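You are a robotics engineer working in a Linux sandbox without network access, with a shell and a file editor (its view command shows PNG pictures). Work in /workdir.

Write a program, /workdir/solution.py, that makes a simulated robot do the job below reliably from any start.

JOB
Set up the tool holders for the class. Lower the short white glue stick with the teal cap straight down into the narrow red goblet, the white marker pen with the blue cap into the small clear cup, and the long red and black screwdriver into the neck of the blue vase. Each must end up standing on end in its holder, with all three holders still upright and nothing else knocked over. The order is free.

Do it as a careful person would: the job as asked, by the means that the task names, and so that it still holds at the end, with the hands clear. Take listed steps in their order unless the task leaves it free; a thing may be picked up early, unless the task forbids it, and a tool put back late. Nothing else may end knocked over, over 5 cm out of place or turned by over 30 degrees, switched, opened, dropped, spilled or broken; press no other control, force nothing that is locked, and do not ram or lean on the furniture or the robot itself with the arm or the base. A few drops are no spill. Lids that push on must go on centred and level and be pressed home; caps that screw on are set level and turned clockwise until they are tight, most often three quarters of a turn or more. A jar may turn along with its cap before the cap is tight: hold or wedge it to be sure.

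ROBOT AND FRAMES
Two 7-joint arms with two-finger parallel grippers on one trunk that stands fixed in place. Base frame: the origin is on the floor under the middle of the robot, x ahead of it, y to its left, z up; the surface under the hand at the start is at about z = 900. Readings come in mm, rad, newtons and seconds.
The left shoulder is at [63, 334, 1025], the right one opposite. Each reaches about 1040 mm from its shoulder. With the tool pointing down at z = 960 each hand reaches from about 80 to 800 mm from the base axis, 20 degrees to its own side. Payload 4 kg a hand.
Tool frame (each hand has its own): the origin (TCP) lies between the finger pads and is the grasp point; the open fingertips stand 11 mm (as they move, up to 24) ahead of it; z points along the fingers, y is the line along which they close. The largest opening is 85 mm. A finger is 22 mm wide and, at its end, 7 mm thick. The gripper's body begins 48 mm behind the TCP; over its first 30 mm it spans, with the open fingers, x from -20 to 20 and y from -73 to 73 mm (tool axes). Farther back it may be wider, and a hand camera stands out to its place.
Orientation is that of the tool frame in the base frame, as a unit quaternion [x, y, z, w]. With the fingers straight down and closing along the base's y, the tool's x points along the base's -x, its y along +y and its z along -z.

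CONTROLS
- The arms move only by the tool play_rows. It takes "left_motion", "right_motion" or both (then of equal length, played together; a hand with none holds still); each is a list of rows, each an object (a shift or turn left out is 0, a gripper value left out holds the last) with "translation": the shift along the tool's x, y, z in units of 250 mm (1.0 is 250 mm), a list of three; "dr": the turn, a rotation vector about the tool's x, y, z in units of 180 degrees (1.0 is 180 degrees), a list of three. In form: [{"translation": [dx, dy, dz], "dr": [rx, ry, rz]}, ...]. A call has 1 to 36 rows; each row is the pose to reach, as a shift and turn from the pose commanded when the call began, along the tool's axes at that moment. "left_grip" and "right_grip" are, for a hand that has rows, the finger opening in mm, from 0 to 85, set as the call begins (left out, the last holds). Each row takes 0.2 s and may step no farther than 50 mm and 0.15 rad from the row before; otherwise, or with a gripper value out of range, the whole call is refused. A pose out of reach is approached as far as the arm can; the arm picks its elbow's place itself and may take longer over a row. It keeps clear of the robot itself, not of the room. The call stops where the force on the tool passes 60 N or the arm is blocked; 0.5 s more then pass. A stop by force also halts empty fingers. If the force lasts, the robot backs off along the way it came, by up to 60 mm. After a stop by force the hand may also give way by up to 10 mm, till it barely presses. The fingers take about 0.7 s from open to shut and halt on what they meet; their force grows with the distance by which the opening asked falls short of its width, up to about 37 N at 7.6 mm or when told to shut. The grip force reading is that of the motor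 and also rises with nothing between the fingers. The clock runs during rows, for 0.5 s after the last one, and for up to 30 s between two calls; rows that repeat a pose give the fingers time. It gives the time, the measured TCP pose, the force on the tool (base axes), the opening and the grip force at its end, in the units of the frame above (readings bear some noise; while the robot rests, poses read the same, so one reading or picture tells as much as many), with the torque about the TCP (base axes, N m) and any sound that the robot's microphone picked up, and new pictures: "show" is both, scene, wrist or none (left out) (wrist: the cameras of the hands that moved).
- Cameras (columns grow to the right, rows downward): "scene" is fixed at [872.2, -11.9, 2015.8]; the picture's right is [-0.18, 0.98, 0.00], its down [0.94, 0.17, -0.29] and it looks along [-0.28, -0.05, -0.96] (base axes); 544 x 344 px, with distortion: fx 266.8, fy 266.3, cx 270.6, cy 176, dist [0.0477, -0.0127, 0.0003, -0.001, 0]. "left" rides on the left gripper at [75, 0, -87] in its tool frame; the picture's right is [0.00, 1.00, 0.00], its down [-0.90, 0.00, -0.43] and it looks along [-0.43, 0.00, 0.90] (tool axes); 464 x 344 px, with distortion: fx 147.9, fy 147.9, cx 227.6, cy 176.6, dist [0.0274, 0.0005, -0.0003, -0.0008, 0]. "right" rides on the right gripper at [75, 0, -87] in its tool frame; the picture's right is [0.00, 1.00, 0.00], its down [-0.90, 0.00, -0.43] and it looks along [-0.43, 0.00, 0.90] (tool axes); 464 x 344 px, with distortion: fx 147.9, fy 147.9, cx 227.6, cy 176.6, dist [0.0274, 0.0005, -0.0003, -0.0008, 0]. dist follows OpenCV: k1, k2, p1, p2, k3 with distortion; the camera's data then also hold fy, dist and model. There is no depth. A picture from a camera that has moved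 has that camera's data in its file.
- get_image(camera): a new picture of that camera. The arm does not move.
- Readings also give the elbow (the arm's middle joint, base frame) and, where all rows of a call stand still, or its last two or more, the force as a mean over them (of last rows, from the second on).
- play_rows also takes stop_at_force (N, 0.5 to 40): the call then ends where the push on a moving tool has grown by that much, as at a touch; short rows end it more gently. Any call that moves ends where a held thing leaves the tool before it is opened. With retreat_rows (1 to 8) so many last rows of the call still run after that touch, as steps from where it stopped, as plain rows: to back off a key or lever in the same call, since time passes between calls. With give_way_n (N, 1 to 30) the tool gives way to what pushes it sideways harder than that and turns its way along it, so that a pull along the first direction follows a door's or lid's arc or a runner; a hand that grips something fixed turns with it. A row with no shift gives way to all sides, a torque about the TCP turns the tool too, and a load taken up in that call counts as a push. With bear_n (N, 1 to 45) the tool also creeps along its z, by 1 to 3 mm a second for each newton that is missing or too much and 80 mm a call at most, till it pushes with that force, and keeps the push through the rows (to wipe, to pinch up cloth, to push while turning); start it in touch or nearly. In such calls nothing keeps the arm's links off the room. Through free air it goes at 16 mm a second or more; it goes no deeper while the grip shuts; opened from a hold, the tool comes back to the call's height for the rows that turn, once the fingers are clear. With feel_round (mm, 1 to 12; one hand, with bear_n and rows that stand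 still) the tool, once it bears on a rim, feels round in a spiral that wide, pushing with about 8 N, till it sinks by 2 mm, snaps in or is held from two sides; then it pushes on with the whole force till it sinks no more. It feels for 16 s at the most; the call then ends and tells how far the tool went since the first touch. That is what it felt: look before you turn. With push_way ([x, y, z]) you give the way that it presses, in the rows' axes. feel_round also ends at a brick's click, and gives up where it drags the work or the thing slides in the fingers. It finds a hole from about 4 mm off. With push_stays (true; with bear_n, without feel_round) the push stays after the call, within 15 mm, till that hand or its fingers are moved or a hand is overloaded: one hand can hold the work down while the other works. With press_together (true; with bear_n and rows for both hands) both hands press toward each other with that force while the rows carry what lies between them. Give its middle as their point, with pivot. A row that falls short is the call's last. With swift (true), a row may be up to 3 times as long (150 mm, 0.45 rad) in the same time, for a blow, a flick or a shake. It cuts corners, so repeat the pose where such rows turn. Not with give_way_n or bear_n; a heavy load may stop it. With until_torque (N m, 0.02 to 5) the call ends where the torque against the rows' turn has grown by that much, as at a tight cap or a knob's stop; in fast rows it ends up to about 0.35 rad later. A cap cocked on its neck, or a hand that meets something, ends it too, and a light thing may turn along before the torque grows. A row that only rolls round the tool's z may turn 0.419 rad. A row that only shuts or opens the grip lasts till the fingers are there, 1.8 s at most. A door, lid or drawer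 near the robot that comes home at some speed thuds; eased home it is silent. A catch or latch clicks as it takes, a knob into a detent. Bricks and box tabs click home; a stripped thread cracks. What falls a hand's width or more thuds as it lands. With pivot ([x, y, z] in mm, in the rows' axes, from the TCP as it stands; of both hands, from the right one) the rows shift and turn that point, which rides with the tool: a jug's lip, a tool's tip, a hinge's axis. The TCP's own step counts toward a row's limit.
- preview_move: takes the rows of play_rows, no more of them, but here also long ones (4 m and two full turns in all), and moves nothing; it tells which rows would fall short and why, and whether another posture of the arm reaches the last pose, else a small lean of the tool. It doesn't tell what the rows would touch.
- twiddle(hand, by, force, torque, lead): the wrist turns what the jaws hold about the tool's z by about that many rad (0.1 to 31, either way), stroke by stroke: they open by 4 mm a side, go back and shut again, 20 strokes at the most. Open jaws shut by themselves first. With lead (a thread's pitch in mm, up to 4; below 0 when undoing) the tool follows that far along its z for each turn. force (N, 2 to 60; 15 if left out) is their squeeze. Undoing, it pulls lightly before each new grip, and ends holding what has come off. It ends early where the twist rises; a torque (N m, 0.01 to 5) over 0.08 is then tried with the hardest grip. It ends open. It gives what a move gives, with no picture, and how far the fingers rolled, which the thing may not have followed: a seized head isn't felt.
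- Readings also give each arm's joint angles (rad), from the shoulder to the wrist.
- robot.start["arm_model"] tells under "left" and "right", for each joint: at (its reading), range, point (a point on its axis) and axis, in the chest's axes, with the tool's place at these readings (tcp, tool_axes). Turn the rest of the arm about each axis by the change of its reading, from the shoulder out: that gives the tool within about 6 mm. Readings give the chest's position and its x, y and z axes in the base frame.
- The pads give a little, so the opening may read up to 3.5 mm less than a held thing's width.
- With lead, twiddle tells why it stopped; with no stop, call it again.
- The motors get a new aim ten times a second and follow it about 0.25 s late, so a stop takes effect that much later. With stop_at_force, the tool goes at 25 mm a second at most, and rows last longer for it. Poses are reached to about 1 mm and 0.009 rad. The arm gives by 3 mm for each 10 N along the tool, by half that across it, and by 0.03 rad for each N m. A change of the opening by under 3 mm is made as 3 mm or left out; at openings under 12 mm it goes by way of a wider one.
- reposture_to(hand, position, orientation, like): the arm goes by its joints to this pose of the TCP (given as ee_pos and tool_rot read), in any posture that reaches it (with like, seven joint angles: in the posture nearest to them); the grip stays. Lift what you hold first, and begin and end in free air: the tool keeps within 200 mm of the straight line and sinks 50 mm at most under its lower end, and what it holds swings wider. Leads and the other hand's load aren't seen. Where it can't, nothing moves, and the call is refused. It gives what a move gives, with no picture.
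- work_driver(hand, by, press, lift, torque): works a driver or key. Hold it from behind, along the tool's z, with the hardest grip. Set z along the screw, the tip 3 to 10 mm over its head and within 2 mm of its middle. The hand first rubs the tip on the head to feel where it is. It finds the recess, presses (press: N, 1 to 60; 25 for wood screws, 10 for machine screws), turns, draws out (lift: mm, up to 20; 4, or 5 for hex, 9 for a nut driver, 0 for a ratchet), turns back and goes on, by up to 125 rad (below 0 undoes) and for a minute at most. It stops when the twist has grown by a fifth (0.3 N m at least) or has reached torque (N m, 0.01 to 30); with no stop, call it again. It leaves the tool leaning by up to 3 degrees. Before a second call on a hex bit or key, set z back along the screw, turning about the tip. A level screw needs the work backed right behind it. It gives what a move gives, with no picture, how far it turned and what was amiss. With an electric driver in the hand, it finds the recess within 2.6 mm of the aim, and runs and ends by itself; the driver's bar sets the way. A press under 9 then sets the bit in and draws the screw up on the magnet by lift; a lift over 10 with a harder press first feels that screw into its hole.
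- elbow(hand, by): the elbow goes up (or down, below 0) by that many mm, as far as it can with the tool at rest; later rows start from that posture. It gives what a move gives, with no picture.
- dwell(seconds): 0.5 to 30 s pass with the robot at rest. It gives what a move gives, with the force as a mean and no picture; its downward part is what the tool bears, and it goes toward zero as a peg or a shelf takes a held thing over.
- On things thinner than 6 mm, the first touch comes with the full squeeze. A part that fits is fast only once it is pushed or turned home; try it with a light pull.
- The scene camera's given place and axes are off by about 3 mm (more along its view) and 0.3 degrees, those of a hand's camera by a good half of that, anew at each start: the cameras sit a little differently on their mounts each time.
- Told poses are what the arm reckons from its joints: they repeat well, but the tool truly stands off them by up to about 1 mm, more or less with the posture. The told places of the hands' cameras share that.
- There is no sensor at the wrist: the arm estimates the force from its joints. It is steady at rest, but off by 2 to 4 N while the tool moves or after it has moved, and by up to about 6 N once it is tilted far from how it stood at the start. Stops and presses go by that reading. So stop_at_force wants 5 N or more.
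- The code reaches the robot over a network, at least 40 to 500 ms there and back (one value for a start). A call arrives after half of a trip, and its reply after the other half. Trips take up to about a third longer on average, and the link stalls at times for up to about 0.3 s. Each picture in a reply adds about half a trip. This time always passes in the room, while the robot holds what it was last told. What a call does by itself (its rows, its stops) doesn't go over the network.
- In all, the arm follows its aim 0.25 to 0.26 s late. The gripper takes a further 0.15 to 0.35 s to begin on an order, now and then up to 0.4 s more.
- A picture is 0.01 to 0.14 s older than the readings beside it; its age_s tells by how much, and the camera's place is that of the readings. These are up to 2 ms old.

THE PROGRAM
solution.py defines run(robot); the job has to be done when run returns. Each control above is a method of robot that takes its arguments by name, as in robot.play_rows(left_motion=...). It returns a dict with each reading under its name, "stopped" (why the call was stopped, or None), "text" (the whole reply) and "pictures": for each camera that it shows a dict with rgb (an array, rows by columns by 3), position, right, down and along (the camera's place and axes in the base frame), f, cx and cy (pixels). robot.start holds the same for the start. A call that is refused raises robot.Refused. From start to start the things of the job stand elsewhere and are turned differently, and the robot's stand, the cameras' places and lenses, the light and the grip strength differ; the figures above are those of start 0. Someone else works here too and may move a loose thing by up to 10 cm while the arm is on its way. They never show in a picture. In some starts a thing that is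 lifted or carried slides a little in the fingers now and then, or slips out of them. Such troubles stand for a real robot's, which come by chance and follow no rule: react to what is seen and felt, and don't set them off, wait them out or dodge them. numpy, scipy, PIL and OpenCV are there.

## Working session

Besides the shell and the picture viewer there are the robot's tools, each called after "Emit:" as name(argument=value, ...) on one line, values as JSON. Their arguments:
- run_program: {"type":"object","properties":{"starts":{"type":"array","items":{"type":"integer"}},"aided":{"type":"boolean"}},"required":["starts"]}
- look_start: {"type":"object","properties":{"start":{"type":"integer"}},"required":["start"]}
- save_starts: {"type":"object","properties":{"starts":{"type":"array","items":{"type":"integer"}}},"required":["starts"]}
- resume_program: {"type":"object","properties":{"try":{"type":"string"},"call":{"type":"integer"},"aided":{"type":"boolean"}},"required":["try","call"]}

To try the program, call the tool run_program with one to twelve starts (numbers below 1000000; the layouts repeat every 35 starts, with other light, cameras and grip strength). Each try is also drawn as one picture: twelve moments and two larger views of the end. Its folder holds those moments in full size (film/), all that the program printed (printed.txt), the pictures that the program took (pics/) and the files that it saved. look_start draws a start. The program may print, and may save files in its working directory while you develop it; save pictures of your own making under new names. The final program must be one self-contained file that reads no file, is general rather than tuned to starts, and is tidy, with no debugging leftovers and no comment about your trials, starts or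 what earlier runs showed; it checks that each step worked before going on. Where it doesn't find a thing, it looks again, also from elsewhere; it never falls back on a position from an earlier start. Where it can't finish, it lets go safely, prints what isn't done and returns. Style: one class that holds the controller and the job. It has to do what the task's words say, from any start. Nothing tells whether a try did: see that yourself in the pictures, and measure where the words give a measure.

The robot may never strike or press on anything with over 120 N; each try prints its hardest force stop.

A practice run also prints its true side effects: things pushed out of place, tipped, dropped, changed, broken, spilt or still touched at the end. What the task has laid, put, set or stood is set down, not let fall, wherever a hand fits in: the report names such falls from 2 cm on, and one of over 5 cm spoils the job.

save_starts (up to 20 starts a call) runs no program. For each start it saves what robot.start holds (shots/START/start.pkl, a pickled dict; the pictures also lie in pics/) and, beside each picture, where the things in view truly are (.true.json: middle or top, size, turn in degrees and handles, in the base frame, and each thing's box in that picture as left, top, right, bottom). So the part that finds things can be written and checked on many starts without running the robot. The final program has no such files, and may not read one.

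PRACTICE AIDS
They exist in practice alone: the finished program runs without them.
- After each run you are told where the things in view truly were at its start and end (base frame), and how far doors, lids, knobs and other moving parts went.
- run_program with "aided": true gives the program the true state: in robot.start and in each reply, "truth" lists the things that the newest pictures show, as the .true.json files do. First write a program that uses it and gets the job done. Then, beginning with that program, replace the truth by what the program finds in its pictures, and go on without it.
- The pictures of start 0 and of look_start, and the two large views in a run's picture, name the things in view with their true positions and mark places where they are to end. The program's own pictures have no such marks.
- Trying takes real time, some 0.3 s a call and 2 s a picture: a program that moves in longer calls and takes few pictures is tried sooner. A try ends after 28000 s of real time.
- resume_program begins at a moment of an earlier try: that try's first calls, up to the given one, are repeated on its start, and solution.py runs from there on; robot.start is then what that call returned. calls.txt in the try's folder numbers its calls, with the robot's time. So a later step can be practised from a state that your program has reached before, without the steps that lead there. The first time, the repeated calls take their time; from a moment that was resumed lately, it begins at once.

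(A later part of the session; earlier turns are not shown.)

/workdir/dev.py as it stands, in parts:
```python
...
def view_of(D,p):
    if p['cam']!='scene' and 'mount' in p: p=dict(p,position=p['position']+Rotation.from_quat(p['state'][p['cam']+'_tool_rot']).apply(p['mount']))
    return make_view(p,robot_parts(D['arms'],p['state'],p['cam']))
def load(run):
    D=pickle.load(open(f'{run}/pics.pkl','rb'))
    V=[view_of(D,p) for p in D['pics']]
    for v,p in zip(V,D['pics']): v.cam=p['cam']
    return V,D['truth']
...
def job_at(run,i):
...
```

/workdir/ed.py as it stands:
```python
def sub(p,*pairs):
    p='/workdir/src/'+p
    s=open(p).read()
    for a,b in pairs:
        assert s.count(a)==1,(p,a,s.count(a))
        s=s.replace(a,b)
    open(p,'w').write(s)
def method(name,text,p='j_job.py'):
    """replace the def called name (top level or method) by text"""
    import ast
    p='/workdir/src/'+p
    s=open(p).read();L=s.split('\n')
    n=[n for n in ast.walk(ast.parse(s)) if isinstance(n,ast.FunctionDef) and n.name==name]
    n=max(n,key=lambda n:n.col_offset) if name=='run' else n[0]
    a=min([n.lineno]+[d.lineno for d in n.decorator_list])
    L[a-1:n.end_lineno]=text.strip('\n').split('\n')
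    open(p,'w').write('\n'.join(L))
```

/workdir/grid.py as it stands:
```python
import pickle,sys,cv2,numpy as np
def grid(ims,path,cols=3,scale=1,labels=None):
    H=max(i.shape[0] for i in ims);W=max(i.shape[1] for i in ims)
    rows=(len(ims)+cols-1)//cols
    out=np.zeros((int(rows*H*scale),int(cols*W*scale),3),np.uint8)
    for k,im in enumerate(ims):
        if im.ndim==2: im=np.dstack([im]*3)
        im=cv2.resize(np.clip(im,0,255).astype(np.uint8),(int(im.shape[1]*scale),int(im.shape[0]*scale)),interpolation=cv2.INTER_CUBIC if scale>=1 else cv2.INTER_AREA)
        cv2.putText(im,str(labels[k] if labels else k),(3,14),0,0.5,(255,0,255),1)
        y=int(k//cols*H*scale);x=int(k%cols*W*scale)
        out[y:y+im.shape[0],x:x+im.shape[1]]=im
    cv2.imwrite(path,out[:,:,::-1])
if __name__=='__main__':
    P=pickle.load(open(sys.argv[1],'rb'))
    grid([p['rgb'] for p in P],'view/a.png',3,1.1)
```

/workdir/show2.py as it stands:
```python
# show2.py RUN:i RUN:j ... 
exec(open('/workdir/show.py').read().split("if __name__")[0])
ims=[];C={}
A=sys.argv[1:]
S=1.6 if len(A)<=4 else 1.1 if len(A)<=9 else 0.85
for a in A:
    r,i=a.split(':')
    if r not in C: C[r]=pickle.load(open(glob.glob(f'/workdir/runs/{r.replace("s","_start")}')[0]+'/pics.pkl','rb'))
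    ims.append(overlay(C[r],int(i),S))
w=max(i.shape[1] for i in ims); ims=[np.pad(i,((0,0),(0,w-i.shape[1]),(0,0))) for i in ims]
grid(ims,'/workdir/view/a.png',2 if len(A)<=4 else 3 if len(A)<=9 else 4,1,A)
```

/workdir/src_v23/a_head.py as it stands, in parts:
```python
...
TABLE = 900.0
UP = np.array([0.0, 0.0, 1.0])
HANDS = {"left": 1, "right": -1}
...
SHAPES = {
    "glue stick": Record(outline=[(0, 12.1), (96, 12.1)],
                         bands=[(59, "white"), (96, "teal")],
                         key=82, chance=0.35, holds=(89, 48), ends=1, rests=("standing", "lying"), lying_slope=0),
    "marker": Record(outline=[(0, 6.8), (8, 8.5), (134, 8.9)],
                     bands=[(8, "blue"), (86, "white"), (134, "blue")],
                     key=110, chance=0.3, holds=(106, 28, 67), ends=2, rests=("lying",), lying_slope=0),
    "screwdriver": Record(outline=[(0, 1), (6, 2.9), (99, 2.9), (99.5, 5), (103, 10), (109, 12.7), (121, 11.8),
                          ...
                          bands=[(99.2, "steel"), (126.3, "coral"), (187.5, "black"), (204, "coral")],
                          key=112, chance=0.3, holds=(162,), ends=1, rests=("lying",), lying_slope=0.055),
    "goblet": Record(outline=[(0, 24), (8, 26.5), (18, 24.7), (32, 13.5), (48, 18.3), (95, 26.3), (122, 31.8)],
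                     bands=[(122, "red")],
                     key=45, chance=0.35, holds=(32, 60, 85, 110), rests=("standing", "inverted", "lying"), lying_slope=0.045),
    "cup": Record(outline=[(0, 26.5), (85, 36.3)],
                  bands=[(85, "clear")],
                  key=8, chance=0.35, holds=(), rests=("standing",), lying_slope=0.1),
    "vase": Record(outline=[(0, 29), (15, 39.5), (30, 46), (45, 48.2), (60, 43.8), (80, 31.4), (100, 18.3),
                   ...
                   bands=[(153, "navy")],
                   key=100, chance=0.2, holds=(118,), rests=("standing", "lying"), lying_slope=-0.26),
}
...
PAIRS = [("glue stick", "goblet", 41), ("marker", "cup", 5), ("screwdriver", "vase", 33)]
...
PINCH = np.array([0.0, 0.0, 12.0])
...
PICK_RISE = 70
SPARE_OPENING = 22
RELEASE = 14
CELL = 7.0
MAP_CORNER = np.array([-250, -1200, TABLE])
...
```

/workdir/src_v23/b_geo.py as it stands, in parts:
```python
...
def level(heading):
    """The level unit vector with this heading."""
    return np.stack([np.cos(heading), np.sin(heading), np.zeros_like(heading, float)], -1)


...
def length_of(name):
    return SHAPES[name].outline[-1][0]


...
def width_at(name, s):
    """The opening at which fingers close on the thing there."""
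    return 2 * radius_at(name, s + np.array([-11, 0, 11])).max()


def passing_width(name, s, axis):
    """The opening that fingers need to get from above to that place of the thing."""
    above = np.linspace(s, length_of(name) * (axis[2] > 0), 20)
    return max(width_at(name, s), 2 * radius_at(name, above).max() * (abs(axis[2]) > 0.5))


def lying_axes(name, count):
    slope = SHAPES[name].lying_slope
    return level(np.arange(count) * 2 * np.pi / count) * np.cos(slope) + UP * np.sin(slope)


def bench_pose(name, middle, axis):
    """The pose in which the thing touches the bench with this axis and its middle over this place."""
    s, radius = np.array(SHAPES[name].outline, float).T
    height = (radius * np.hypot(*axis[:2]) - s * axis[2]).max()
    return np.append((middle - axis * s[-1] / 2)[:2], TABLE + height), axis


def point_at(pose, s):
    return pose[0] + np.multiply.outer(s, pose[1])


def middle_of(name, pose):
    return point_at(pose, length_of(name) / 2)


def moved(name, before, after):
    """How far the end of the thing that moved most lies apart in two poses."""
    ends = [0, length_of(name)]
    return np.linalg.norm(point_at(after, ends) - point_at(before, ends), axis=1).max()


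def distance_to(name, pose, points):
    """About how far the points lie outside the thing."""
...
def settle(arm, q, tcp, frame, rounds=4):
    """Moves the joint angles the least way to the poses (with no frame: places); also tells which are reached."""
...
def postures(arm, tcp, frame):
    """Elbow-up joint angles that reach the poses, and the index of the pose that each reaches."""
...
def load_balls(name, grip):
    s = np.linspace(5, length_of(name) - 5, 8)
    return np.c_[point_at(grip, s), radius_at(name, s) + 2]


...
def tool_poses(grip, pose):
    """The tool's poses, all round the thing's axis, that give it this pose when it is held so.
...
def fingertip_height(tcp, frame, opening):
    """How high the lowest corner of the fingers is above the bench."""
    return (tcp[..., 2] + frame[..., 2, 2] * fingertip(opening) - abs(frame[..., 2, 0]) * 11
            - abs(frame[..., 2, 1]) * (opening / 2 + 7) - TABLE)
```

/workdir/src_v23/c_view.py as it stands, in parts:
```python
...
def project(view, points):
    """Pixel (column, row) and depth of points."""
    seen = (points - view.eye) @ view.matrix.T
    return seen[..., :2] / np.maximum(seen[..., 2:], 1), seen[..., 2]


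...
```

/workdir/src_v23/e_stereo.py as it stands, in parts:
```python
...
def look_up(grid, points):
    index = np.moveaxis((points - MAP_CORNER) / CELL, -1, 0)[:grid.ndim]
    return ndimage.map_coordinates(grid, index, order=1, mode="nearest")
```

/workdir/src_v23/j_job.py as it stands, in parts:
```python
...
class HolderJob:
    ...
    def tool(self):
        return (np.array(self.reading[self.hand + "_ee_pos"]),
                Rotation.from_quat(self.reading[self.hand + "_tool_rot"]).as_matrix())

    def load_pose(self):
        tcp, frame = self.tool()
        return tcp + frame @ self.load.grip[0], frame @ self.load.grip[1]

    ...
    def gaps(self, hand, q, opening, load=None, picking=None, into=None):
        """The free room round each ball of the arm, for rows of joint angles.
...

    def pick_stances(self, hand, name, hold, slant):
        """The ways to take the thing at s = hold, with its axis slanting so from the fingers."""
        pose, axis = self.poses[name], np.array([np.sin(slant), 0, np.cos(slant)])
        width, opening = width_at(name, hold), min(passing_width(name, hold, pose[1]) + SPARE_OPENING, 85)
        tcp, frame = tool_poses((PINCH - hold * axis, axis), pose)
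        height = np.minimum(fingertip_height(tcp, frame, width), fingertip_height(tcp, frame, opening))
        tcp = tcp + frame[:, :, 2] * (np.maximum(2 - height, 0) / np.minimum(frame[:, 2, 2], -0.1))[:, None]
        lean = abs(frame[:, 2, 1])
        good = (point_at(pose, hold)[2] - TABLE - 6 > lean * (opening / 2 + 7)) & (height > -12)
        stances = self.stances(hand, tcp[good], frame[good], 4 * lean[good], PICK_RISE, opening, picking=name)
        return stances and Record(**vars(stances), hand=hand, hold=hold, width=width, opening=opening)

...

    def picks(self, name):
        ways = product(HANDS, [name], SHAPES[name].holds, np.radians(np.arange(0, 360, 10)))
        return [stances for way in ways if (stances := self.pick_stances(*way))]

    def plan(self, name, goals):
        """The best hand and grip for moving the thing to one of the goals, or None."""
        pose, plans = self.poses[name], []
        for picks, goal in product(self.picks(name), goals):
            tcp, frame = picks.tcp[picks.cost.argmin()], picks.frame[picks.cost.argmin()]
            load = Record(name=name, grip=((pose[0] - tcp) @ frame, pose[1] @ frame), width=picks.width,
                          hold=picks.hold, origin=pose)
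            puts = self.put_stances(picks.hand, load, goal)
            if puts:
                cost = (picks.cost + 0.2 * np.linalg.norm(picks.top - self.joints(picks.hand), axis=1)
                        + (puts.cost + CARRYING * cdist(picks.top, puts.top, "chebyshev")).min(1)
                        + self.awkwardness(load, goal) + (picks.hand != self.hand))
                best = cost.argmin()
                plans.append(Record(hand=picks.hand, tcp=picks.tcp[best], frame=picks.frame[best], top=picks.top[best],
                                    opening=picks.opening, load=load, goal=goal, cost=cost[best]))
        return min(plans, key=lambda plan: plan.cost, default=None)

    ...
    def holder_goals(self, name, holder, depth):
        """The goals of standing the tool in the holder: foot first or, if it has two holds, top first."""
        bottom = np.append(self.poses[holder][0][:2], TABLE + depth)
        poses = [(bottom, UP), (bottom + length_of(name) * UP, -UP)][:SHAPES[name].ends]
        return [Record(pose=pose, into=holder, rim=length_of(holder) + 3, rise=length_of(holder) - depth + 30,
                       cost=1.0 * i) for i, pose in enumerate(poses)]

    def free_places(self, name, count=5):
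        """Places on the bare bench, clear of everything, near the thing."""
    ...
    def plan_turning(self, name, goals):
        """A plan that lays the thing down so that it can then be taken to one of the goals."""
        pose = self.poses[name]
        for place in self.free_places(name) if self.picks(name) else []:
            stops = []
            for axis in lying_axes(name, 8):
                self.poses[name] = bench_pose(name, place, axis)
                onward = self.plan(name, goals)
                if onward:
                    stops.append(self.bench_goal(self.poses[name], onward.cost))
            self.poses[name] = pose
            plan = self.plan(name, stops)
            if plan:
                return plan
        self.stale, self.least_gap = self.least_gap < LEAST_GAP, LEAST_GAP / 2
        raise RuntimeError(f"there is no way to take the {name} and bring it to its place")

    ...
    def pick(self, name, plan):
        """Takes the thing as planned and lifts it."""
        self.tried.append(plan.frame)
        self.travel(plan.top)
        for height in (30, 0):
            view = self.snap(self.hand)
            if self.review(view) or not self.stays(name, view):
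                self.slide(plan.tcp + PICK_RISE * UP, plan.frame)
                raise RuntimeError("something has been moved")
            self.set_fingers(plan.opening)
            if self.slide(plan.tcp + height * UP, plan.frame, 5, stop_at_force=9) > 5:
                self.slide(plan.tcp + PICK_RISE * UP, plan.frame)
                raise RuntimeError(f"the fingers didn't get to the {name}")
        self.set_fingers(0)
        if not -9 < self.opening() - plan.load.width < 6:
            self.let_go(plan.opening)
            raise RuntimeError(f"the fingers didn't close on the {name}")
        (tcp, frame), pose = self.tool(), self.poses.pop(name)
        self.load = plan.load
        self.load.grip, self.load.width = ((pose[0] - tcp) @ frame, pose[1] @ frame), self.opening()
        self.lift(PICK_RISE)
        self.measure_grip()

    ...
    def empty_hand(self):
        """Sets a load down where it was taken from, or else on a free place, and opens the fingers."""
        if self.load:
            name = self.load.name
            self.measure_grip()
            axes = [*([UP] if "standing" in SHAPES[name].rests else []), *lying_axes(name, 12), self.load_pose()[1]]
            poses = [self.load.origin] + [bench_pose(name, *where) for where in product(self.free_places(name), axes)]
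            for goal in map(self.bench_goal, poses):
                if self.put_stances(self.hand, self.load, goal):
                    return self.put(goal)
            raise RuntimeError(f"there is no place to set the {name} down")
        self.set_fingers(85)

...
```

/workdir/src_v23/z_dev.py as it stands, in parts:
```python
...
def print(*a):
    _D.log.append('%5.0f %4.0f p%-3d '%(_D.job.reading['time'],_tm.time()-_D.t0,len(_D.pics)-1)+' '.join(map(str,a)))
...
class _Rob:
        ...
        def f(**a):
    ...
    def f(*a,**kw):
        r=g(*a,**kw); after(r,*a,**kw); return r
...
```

```bash
cd /workdir && export OMP_NUM_THREADS=1 && cat > t10.py <<'E'
from dev import *
j,D=job_at('018_start7',40)
n='glue stick';pose=j.poses[n];print(pose, j.arms['left'].shoulder,j.arms['left'].links)
for hand in HANDS:
  for hold in (89,48,20):
    for d in range(0,360,10):
        slant=np.radians(d);axis=np.array([np.sin(slant),0,np.cos(slant)])
        width, opening = width_at(n, hold), min(passing_width(n, hold, pose[1]) + SPARE_OPENING, 85)
        tcp, frame = tool_poses((PINCH - hold * axis, axis), pose)
        height = np.minimum(fingertip_height(tcp, frame, width), fingertip_height(tcp, frame, opening))
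        tcp = tcp + frame[:, :, 2] * (np.maximum(2 - height, 0) / np.minimum(frame[:, 2, 2], -0.1))[:, None]
        lean = abs(frame[:, 2, 1])
        good = (point_at(pose, hold)[2] - TABLE - 6 > lean * (opening / 2 + 7)) & (height > -12)
        if not good.any(): continue
        q,ix=postures(j.arms[hand],tcp[good],frame[good])
        if not len(q): continue
        top=q;t=tcp[good][ix];f=frame[good][ix]
        for part in (1/3,2/3,1): top,re=settle(j.arms[hand],top,t+part*70*UP,f,3)
        g=j.gaps(hand,q,opening,picking=n)
        print(hand,hold,d,good.sum(),len(q),re.sum(),'pitch',np.degrees(np.arcsin(-f[0,2,2])).round(),'bend',q[:,3].max().round(2),top[:,3].max().round(2),'gap',g.min(1).max().round(),g[g.min(1).argmax()].argmin())
E
python3 t10.py; python3 show2.py 018s7:40 018s7:39 018s7:38 018s7:3
```

```text
(array([831.87927064, 110.3406964 , 912.09101718]), array([ 3.70666758e-01, -9.28765931e-01, -8.85428096e-11])) [  60.1  329.9 1024.8] [420.76452579 314.33138447 309.50004883]
left 89 0 2 20 20 pitch 0.0 bend 0.72 0.78 gap -60.0 9
left 89 10 1 10 10 pitch 10.0 bend 0.78 0.8 gap -60.0 9
left 89 20 1 10 10 pitch 20.0 bend 0.75 0.72 gap -60.0 9
left 89 30 1 10 10 pitch 30.0 bend 0.64 0.56 gap -52.0 9
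left 89 40 1 9 9 pitch 40.0 bend 0.42 0.16 gap -60.0 9
left 89 320 1 9 9 pitch 40.0 bend 0.42 0.16 gap -60.0 9
left 89 330 1 10 10 pitch 30.0 bend 0.64 0.56 gap -52.0 9
left 89 340 1 10 10 pitch 20.0 bend 0.75 0.72 gap -60.0 9
left 89 350 1 10 10 pitch 10.0 bend 0.78 0.8 gap -63.0 15
left 48 0 2 20 20 pitch 0.0 bend 0.82 0.88 gap -60.0 9
left 48 10 1 10 10 pitch 10.0 bend 0.88 0.89 gap -60.0 9
left 48 20 1 10 10 pitch 20.0 bend 0.85 0.83 gap -60.0 9
left 48 30 1 10 10 pitch 30.0 bend 0.77 0.7 gap -59.0 9
left 48 40 1 9 9 pitch 40.0 bend 0.62 0.48 gap -55.0 9
left 48 320 1 9 9 pitch 40.0 bend 0.62 0.48 gap -55.0 9
left 48 330 1 10 10 pitch 30.0 bend 0.77 0.7 gap -59.0 9
left 48 340 1 10 10 pitch 20.0 bend 0.86 0.83 gap -60.0 9
left 48 350 1 10 10 pitch 10.0 bend 0.88 0.89 gap -63.0 15
left 20 0 2 20 20 pitch 0.0 bend 0.88 0.93 gap -52.0 9
left 20 10 1 10 10 pitch 10.0 bend 0.93 0.95 gap -52.0 10
left 20 20 1 10 10 pitch 20.0 bend 0.91 0.89 gap -60.0 9
left 20 30 1 10 10 pitch 30.0 bend 0.84 0.78 gap -58.0 9
left 20 40 1 9 9 pitch 40.0 bend 0.72 0.59 gap -60.0 9
left 20 50 1 10 10 pitch 50.0 bend 0.49 0.2 gap -48.0 10
left 20 310 1 10 10 pitch 50.0 bend 0.49 0.2 gap -48.0 10
left 20 320 1 9 9 pitch 40.0 bend 0.72 0.59 gap -60.0 9
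left 20 330 1 10 10 pitch 30.0 bend 0.85 0.78 gap -58.0 9
left 20 340 1 10 10 pitch 20.0 bend 0.91 0.89 gap -60.0 9
left 20 350 1 10 10 pitch 10.0 bend 0.93 0.95 gap -63.0 15
```

View /workdir/view/a.png

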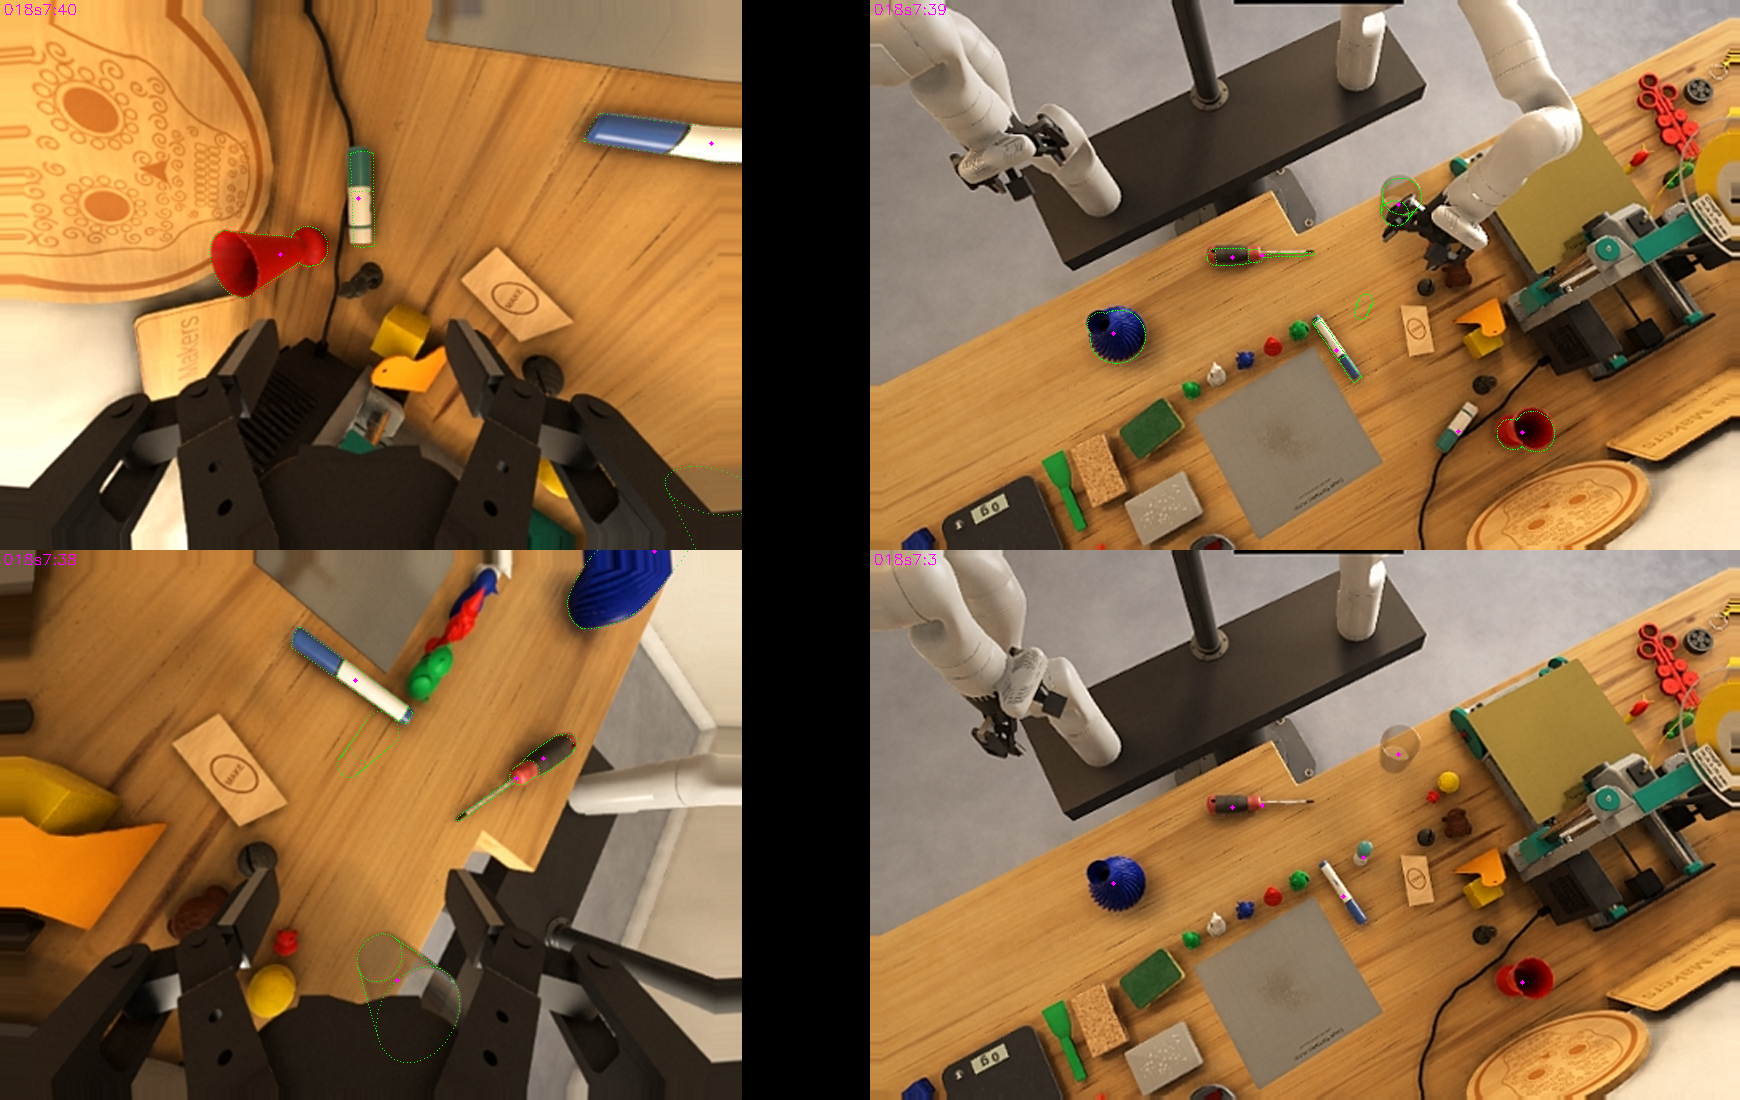

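```bash
cd /workdir && export OMP_NUM_THREADS=1 && cat > cov.py <<'E'
# coverage of picks for things that have rolled
from dev import *
rng=np.random.default_rng(1)
runs=sys.argv[2:] or ['018_start4','018_start5','018_start6','018_start7','018_start8','018_start10','018_start11','018_start13','018_start14','018_start24']
n=sys.argv[1]
tot=bad=0
for run in runs:
    D=pickle.load(open(f'runs/{run}/pics.pkl','rb'))
    i=[k for k,p in enumerate(D['pics']) if len(p['poses'])==6 and p['cam']!='scene' and k>30][0]
    j,D=job_at(run+'/',i) if 0 else job_at(run,i)
    m=middle_of(n,j.poses[n]);res=[];t0=time.time()
    for k in range(12):
        h=k*np.pi/6+rng.random()*0.5;d=level(h);ax=level(h+np.pi/2*rng.choice([-1,1])+rng.normal()*0.2)
        start=m+ax*50*(n=='glue stick')
        last=None
        for dist in np.arange(0,rng.uniform(30,300),5):
            pose=bench_pose(n,start+d*dist,ax);P=point_at(pose,np.linspace(0,length_of(n),8))
            if look_up(j.field,P).min()<13 or min(distance_to(o,p,P).min() for o,p in j.poses.items() if o!=n)<13: break
            last=pose
        if last is None or np.linalg.norm(last[0][:2])<330: continue
        keep=j.poses[n];j.poses[n]=last
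        j.least_gap=10;r='.'
        if not j.picks(n):
            j.least_gap=5;r='5' if j.picks(n) else 'X%s'%middle_of(n,last)[:2].round().astype(int).tolist()
        res.append(r);j.poses[n]=keep;tot+=1;bad+=r[0]=='X'
    print(run,m[:2].round(),' '.join(res),'%.0fs'%(time.time()-t0),flush=True)
print(bad,'of',tot)
E
(python3 cov.py 'glue stick' > /tmp/c1.txt & python3 cov.py marker > /tmp/c2.txt; wait); cat /tmp/c1.txt /tmp/c2.txt
```

```text
018_start4 [813. 149.] 5 . . X[882, 99] . 5 2s
018_start5 [835. -17.]  0s
018_start6 [753.  49.] X[868, 83] X[731, 121] X[784, 116] X[792, 15] X[809, 17] . 3s
018_start7 [587.  22.] . X[473, 143] . . X[639, -4] . 4s
018_start8 [748.  52.] X[780, 5] X[800, 62] X[795, 68] . . . . . 3s
018_start10 [721. 393.]  0s
018_start11 [663. -58.] . . . X[603, -63] . . . 3s
018_start13 [884.  19.]  0s
018_start14 [502. -37.] . . . . . . . . 5s
018_start24 [628. 703.]  0s
12 of 41
018_start4 [531.  53.] X[793, 122] . . . . . . . . . . . 9s
018_start5 [522.  45.] . . . . . . . . . 8s
018_start6 [499.  13.] . . 5 . . . . . . . 10s
018_start7 [625. -39.] . . . . . . . X[887, -140] 5s
018_start8 [436.  -7.] . . . . . . . . . . 9s
018_start10 [624. -15.] . X[649, 9] X[645, 30] . . 5 . . . . 9s
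018_start11 [585.  23.] . . . . . . . . . . 5 5 10s
018_start13 [642.   9.] X[808, 65] . . . . . . . . . 6s
018_start14 [374. -55.] . . . . . 5 . . . 8s
018_start24 [400. 450.] . . . . . . . . . . 5s
5 of 100
```

```bash
cd /workdir && export OMP_NUM_THREADS=1 && cat > cov.py <<'E'
# coverage of picks for things that have rolled
from dev import *
runs=sys.argv[2:] or ['018_start4','018_start5','018_start6','018_start7','018_start8','018_start10','018_start11','018_start13','018_start14','018_start24']
n=sys.argv[1]
tot=bad=five=0;ims=[];fails=[]
for run in runs:
    rng=np.random.default_rng(1)
    i=[int(l.split()[2][1:]) for l in open(f'runs/{run}/log.txt') if ' find vase' in l and int(l.split()[5])>5][0]+1
    j,D=job_at(run,i)
    V=view_of(D,D['pics'][3]);im=cv2.resize(V.rgb,None,fx=3,fy=3,interpolation=cv2.INTER_CUBIC).clip(0,255).astype(np.uint8)
    for p in project(V,D['points']*[1,1,0]+[0,0,900])[0][::3]: cv2.circle(im,tuple((p*3+1).astype(int).tolist()),0,(0,255,255),-1)
    m=middle_of(n,j.poses[n]);res=[];t0=time.time()
    for k in range(14):
        h=k*np.pi/7+rng.random()*0.5;d=level(h);ax=level(h+np.pi/2*rng.choice([-1,1])+rng.normal()*0.2)
        start=m+ax*50*(n=='glue stick')
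        last=None
        for dist in np.arange(0,rng.uniform(30,300),5):
            pose=bench_pose(n,start+d*dist,ax);P=point_at(pose,np.linspace(0,length_of(n),8))
            if look_up(j.field,P).min()<13 or min(distance_to(o,p,P).min() for o,p in j.poses.items() if o!=n)<13: break
            last=pose
        if last is None or np.linalg.norm(last[0][:2])<330: continue
        keep=j.poses[n];j.poses[n]=last
        j.least_gap=10;r='.'
        if not j.picks(n):
            j.least_gap=5;r='5' if j.picks(n) else 'X%s'%middle_of(n,last)[:2].round().astype(int).tolist()
        res.append(r);j.poses[n]=keep;tot+=1;bad+=r[0]=='X';five+=r=='5'
        if r[0]=='X': fails.append((run,i,last))
        a,b=(project(V,point_at(last,np.array([0,length_of(n)])))[0]*3+1).astype(int).tolist()
        cv2.line(im,a,b,{'.':(0,200,0),'5':(0,0,255),'X':(255,0,0)}[r[0]],4)
    c=(project(V,m)[0]*3).astype(int);im=np.pad(im,((300,300),(300,300),(0,0)))
    ims.append(im[c[1]+70:c[1]+530,c[0]+70:c[0]+530])
    print(run,m[:2].round(),' '.join(res),'%.0fs'%(time.time()-t0),flush=True)
print(bad,five,'of',tot)
grid(ims,f'view/cov_{n[0]}.png',4,1,runs);pickle.dump(fails,open(f'/tmp/fails_{n[0]}.pkl','wb'))
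E
(python3 cov.py 'glue stick' > /tmp/c1.txt & python3 cov.py marker > /tmp/c2.txt; wait); cat /tmp/c1.txt /tmp/c2.txt
```

```text
018_start4 [812. 150.] X[768, 174] . 5 . . X[822, 97] 2s
018_start5 [721. -62.] X[783, 6] . X[752, 110] . . . . . . . . . . 5s
018_start6 [753.  49.] 5 X[734, 123] . . X[790, 82] . X[791, 9] . . 4s
018_start7 [587.  22.] . . . . . . . . . . . . 6s
018_start8 [747.  53.] X[701, 73] 5 . . . X[786, -6] 3s
018_start10 [686. 310.] X[689, 362] 5 . X[631, 420] X[723, 352] . . . X[671, 129] 5 . . 6s
018_start11 [663. -58.] X[626, -20] 5 . . . . 5 . 4s
018_start13 [742. -44.] X[833, 32] X[692, -28] . . . . . . . . . 4s
018_start14 [502. -37.] X[762, 82] . X[503, 76] . 5 . . . . 6s
018_start24 [530. 607.] X[592, 675] . X[478, 667] . . . . . . . 4s
20 8 of 96
018_start4 [531.  53.] X[793, 122] . . . . . . . . . . . . . 11s
018_start5 [522.  45.] . . . . . . . . . . . . . . 11s
018_start6 [499.  13.] . 5 . . . . . . . . . 10s
018_start7 [625. -39.] . . . . . . . 5s
018_start8 [436.  -7.] . . . . . . . . . . . . . 11s
018_start10 [624. -15.] . X[670, 16] . . . . . . . . . 8s
018_start11 [585.  23.] . . . . . . . . . . . . X[659, -27] . 11s
018_start13 [642.   9.] . . . . . . . . . . . . 7s
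018_start14 [374. -55.] . . . . . . . . . 7s
018_start24 [400. 450.] . . . . . . . . . . . 6s
3 1 of 116
```

View /workdir/view/cov_g.png

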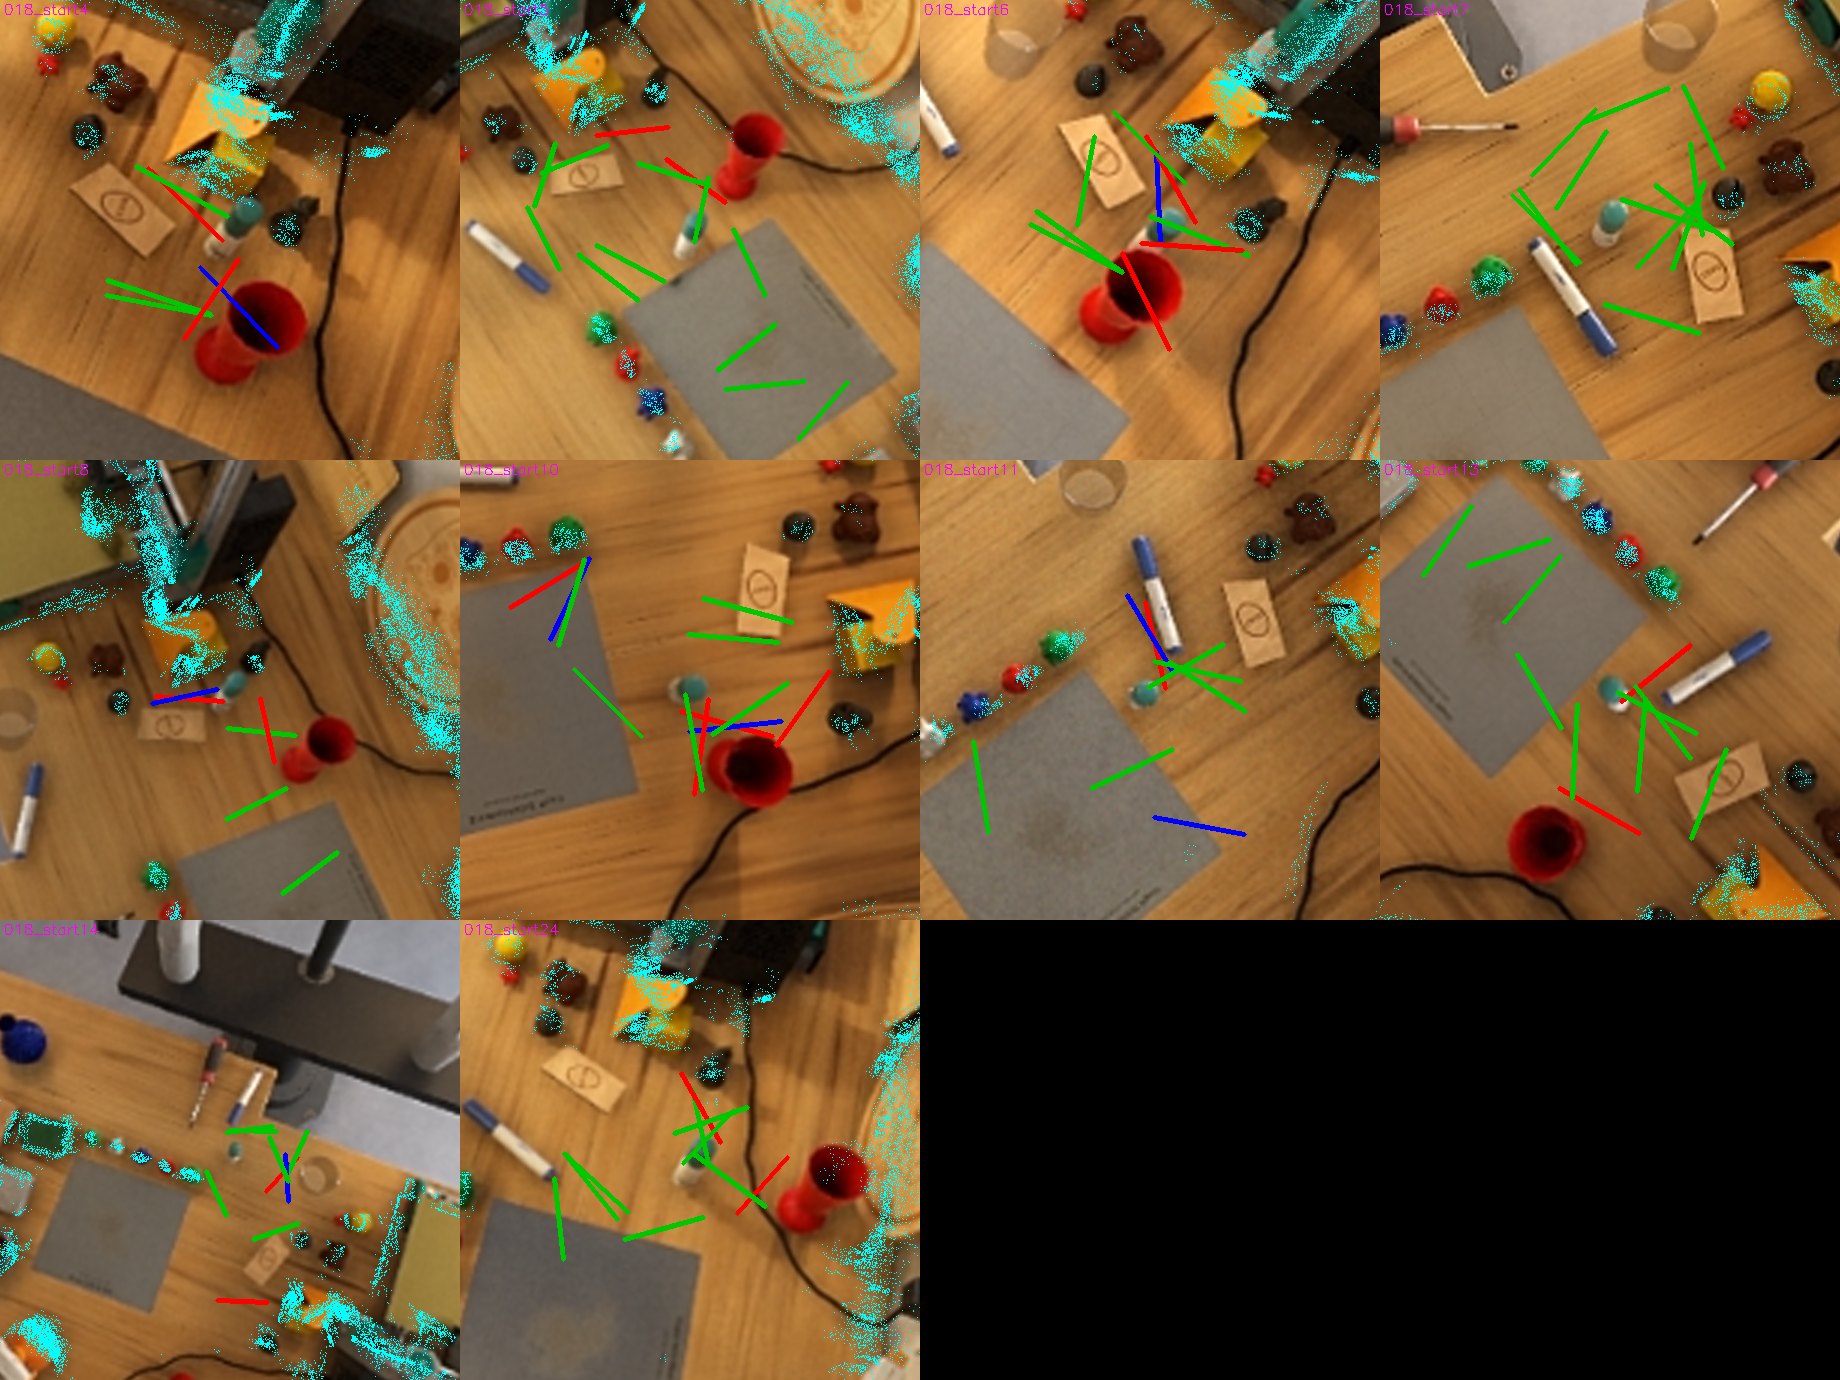

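```bash
cd /workdir && export OMP_NUM_THREADS=1 && cat > /tmp/e.py <<'E'
from ed import *
method('pick_stances','''
    def pick_stances(self, hand, name, hold, slant, skew, spare):
        """The ways to take the thing at s = hold, with its axis slanting so from the fingers.

        The fingers come down `spare` mm wider than need be, and turn the thing by `skew` as they close.
        """
        pose, axis = turned(self.poses[name], hold, skew), np.array([np.sin(slant), 0, np.cos(slant)])
        width, opening = width_at(name, hold), min(passing_width(name, hold, pose[1]) + spare + 50 * abs(skew), 85)
        tcp, frame = tool_poses((PINCH - hold * axis, axis), pose)
        height = np.minimum(fingertip_height(tcp, frame, width), fingertip_height(tcp, frame, opening))
        tcp = tcp + frame[:, :, 2] * (np.maximum(2 - height, 0) / np.minimum(frame[:, 2, 2], -0.1))[:, None]
        lean = abs(frame[:, 2, 1])
        good = (point_at(pose, hold)[2] - TABLE - 6 > lean * (opening / 2 + 7)) & (height > -12)
        cost = 4 * lean[good] + 5 * abs(skew) + 0.2 * (SPARE_OPENING - spare)
        stances = self.stances(hand, tcp[good], frame[good], cost, PICK_RISE, opening, picking=name)
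        return stances and Record(**vars(stances), hand=hand, hold=hold, width=width, opening=opening, pose=pose)
''')
method('picks','''
    def picks(self, name):
        ways = product(HANDS, [name], SHAPES[name].holds, SLANTS, [0], [SPARE_OPENING])
        return [stances for way in ways if (stances := self.pick_stances(*way))]

    def makeshift_picks(self, name):
        """The best ways to take a tool that lies far off or close by something: also by its ends, or askew."""
        picks = []
        for hold, skew in product(SHAPES[name].holds + SHAPES[name].makeshift_holds, [0, -0.35, 0.35, -0.7, 0.7]):
            if skew == 0 or self.room_round(name, turned(self.poses[name], hold, skew)) > 0:
                ways = product(HANDS, [name], [hold], SLANTS, [skew], [SPARE_OPENING / 2])
                picks += [stances for way in ways if (stances := self.pick_stances(*way))]
        return sorted(picks, key=lambda stances: stances.cost.min())[:20]

    def room_round(self, name, pose):
        """How far the thing would be from the nearest other one in this pose."""
        balls = load_balls(name, pose)
        distances = [distance_to(*other, balls[:, :3]) for other in self.poses.items() if other[0] != name]
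        return (np.min([look_up(self.field, balls[:, :3])] + distances, 0) - balls[:, 3]).min()
''')
sub('j_job.py',('''    def plan(self, name, goals):
        """The best hand and grip for moving the thing to one of the goals, or None."""
        pose, plans = self.poses[name], []
        for picks, goal in product(self.picks(name), goals):
            tcp, frame = picks.tcp[picks.cost.argmin()], picks.frame[picks.cost.argmin()]
''','''    def plan(self, name, goals, choices=None):
        """The best hand and grip for moving the thing to one of the goals, or None."""
        plans = []
        for picks, goal in product(choices or self.picks(name), goals):
            tcp, frame, pose = picks.tcp[picks.cost.argmin()], picks.frame[picks.cost.argmin()], picks.pose
'''),
('''        pose = self.poses[name]
        for place in self.free_places(name) if self.picks(name) else []:
            stops = []
            for axis in lying_axes(name, 8):
''','''        pose, choices = self.poses[name], self.picks(name) + self.makeshift_picks(name)
        for place in self.free_places(name) if choices else []:
            stops = []
            for axis in resting_axes(name, 8):
'''),
('plan = self.plan(name, stops)','plan = self.plan(name, stops, choices)'),
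('''        (tcp, frame), pose = self.tool(), self.poses.pop(name)
        self.load = plan.load
''','''        del self.poses[name]
        (tcp, frame), pose, self.load = self.tool(), plan.load.origin, plan.load
'''),
('''axes = [*([UP] if "standing" in SHAPES[name].rests else []), *lying_axes(name, 12), self.load_pose()[1]]''','''axes = resting_axes(name, 12) + [self.load_pose()[1]]'''))
sub('b_geo.py',('''def bench_pose(''','''def resting_axes(name, count):
    return [UP] * ("standing" in SHAPES[name].rests) + list(lying_axes(name, count))


def bench_pose('''),
('''def moved(''','''def turned(pose, s, angle):
    """The pose after a turn about the upright through its point s."""
    axis = Rotation.from_rotvec(angle * UP).apply(pose[1])
    return point_at(pose, s) - s * axis, axis


def moved('''))
sub('a_head.py',('holds=(89, 48), ends','holds=(89, 48), makeshift_holds=(7, 25, 70), ends'),
('holds=(106, 28, 67), ends','holds=(106, 28, 67), makeshift_holds=(10, 124), ends'),
('holds=(162,), ends','holds=(162,), makeshift_holds=(115, 190), ends'),
('holds=(32, 60, 85, 110), ','holds=(32, 60, 85, 110), makeshift_holds=(10,), '),
('SPARE_OPENING = 22\n','SPARE_OPENING = 22\nSLANTS = np.radians(np.arange(0, 360, 10))\n'))
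E
PYTHONPATH=. python3 /tmp/e.py && sed -i "s/if not j.picks(n):/if not j.picks(n) and not j.makeshift_picks(n):/; s/r='5' if j.picks(n) else/r='5' if j.makeshift_picks(n) else/" cov.py && (python3 cov.py 'glue stick' > /tmp/c1.txt & python3 cov.py marker > /tmp/c2.txt; wait); cat /tmp/c1.txt /tmp/c2.txt
cat > t9.py <<'E'
from dev import *
j,D=job_at('018_start7',40)
n='glue stick'
for g in (10,5):
    j.least_gap=g;t=time.time();P=j.makeshift_picks(n);print('gap',g,[(p.hand,p.hold,p.opening,round(p.cost.min(),1)) for p in P][:8],time.time()-t)
j.least_gap=10
t=time.time();p=j.plan_turning(n,j.holder_goals(*PAIRS[0]));print(p,time.time()-t)
E
python3 t9.py
```

```text
018_start4 [812. 150.] . . . . . X[822, 97] 9s
018_start5 [721. -62.] . . 5 . . . . . . . . . . 12s
018_start6 [753.  49.] . 5 . . . . . . . 16s
018_start7 [587.  22.] . . . . . . . . . . . . 6s
018_start8 [747.  53.] 5 . . . . . 13s
018_start10 [686. 310.] . . . . . . . . X[671, 129] . . . 24s
018_start11 [663. -58.] . . . . . . . . 11s
018_start13 [742. -44.] . . . . . . . . . . . 7s
018_start14 [502. -37.] . . . . . . . . . 15s
018_start24 [530. 607.] . . . . . . . . . . 7s
2 3 of 96
018_start4 [531.  53.] X[793, 122] . . . . . . . . . . . . . 13s
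018_start5 [522.  45.] . . . . . . . . . . . . . . 11s
018_start6 [499.  13.] . . . . . . . . . . . 12s
018_start7 [625. -39.] . . . . . . . 5s
018_start8 [436.  -7.] . . . . . . . . . . . . . 11s
018_start10 [624. -15.] . X[670, 16] . . . . . . . . . 13s
018_start11 [585.  23.] . . . . . . . . . . . . . . 14s
018_start13 [642.   9.] . . . . . . . . . . . . 8s
018_start14 [374. -55.] . . . . . . . . . 7s
018_start24 [400. 450.] . . . . . . . . . . . 6s
2 0 of 116
gap 10 [('left', 89, np.float64(70.2), np.float64(7.3)), ('left', 89, np.float64(70.2), np.float64(7.6)), ('left', 70, np.float64(70.2), np.float64(10.2)), ('left', 70, np.float64(70.2), np.float64(10.5))] 1.8893272876739502
gap 5 [('left', 89, np.float64(70.2), np.float64(7.3)), ('left', 89, np.float64(52.7), np.float64(7.5)), ('left', 89, np.float64(70.2), np.float64(7.6)), ('left', 89, np.float64(52.7), np.float64(8.2)), ('right', 48, np.float64(70.2), np.float64(9.3)), ('right', 48, np.float64(70.2), np.float64(9.4)), ('left', 70, np.float64(70.2), np.float64(10.2)), ('right', 70, np.float64(70.2), np.float64(10.4))] 1.9097356796264648
namespace(hand='left', tcp=array([853.43161171,  33.79660999, 927.54762617]), frame=array([[ 0.67552022, -0.47156928,  0.56682876],
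       [-0.36124303, -0.88182901, -0.30311889],
       [ 0.64278761,  0.        , -0.76604444]]), top=array([ 0.46949669,  0.9501091 ,  0.46576441,  0.77868188, -0.6745851 ,
        0.82810564,  0.47294201]), opening=np.float64(70.2), load=namespace(name='glue stick', grip=(array([-6.81779554e+01, -2.92004755e-14, -3.70309272e+01]), array([7.66044443e-01, 1.74915900e-18, 6.42787610e-01])), width=np.float64(24.2), hold=89, origin=(array([786.38582984,  69.65019489, 912.09101718]), array([ 8.81829014e-01, -4.71569285e-01, -8.85428096e-11]))), goal=namespace(pose=(array([688. , 115. , 912.1]), array([-1.8369702e-16, -1.0000000e+00,  0.0000000e+00])), into='bench', rim=1, rise=70, cost=np.float64(10.930544646551132)), cost=np.float64(23.647137382790934)) 9.849965572357178
```

```bash
cd /workdir && export OMP_NUM_THREADS=1 && cat > /tmp/e.py <<'E'
from ed import *
sub('j_job.py',('cost = 4 * lean[good] + 5 * abs(skew) + 0.2 * (SPARE_OPENING - spare)','cost = 4 * lean[good] + abs(skew) * (4 + 0.08 * abs(hold - length_of(name) / 2)) + 0.2 * (SPARE_OPENING - spare)'))
sub('a_head.py',('holds=(), rests','holds=(), makeshift_holds=(), rests'),('holds=(118,), rests','holds=(118,), makeshift_holds=(), rests'))
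E
PYTHONPATH=. python3 /tmp/e.py && ./build.sh dev
```

```text
1555 solution.py
```

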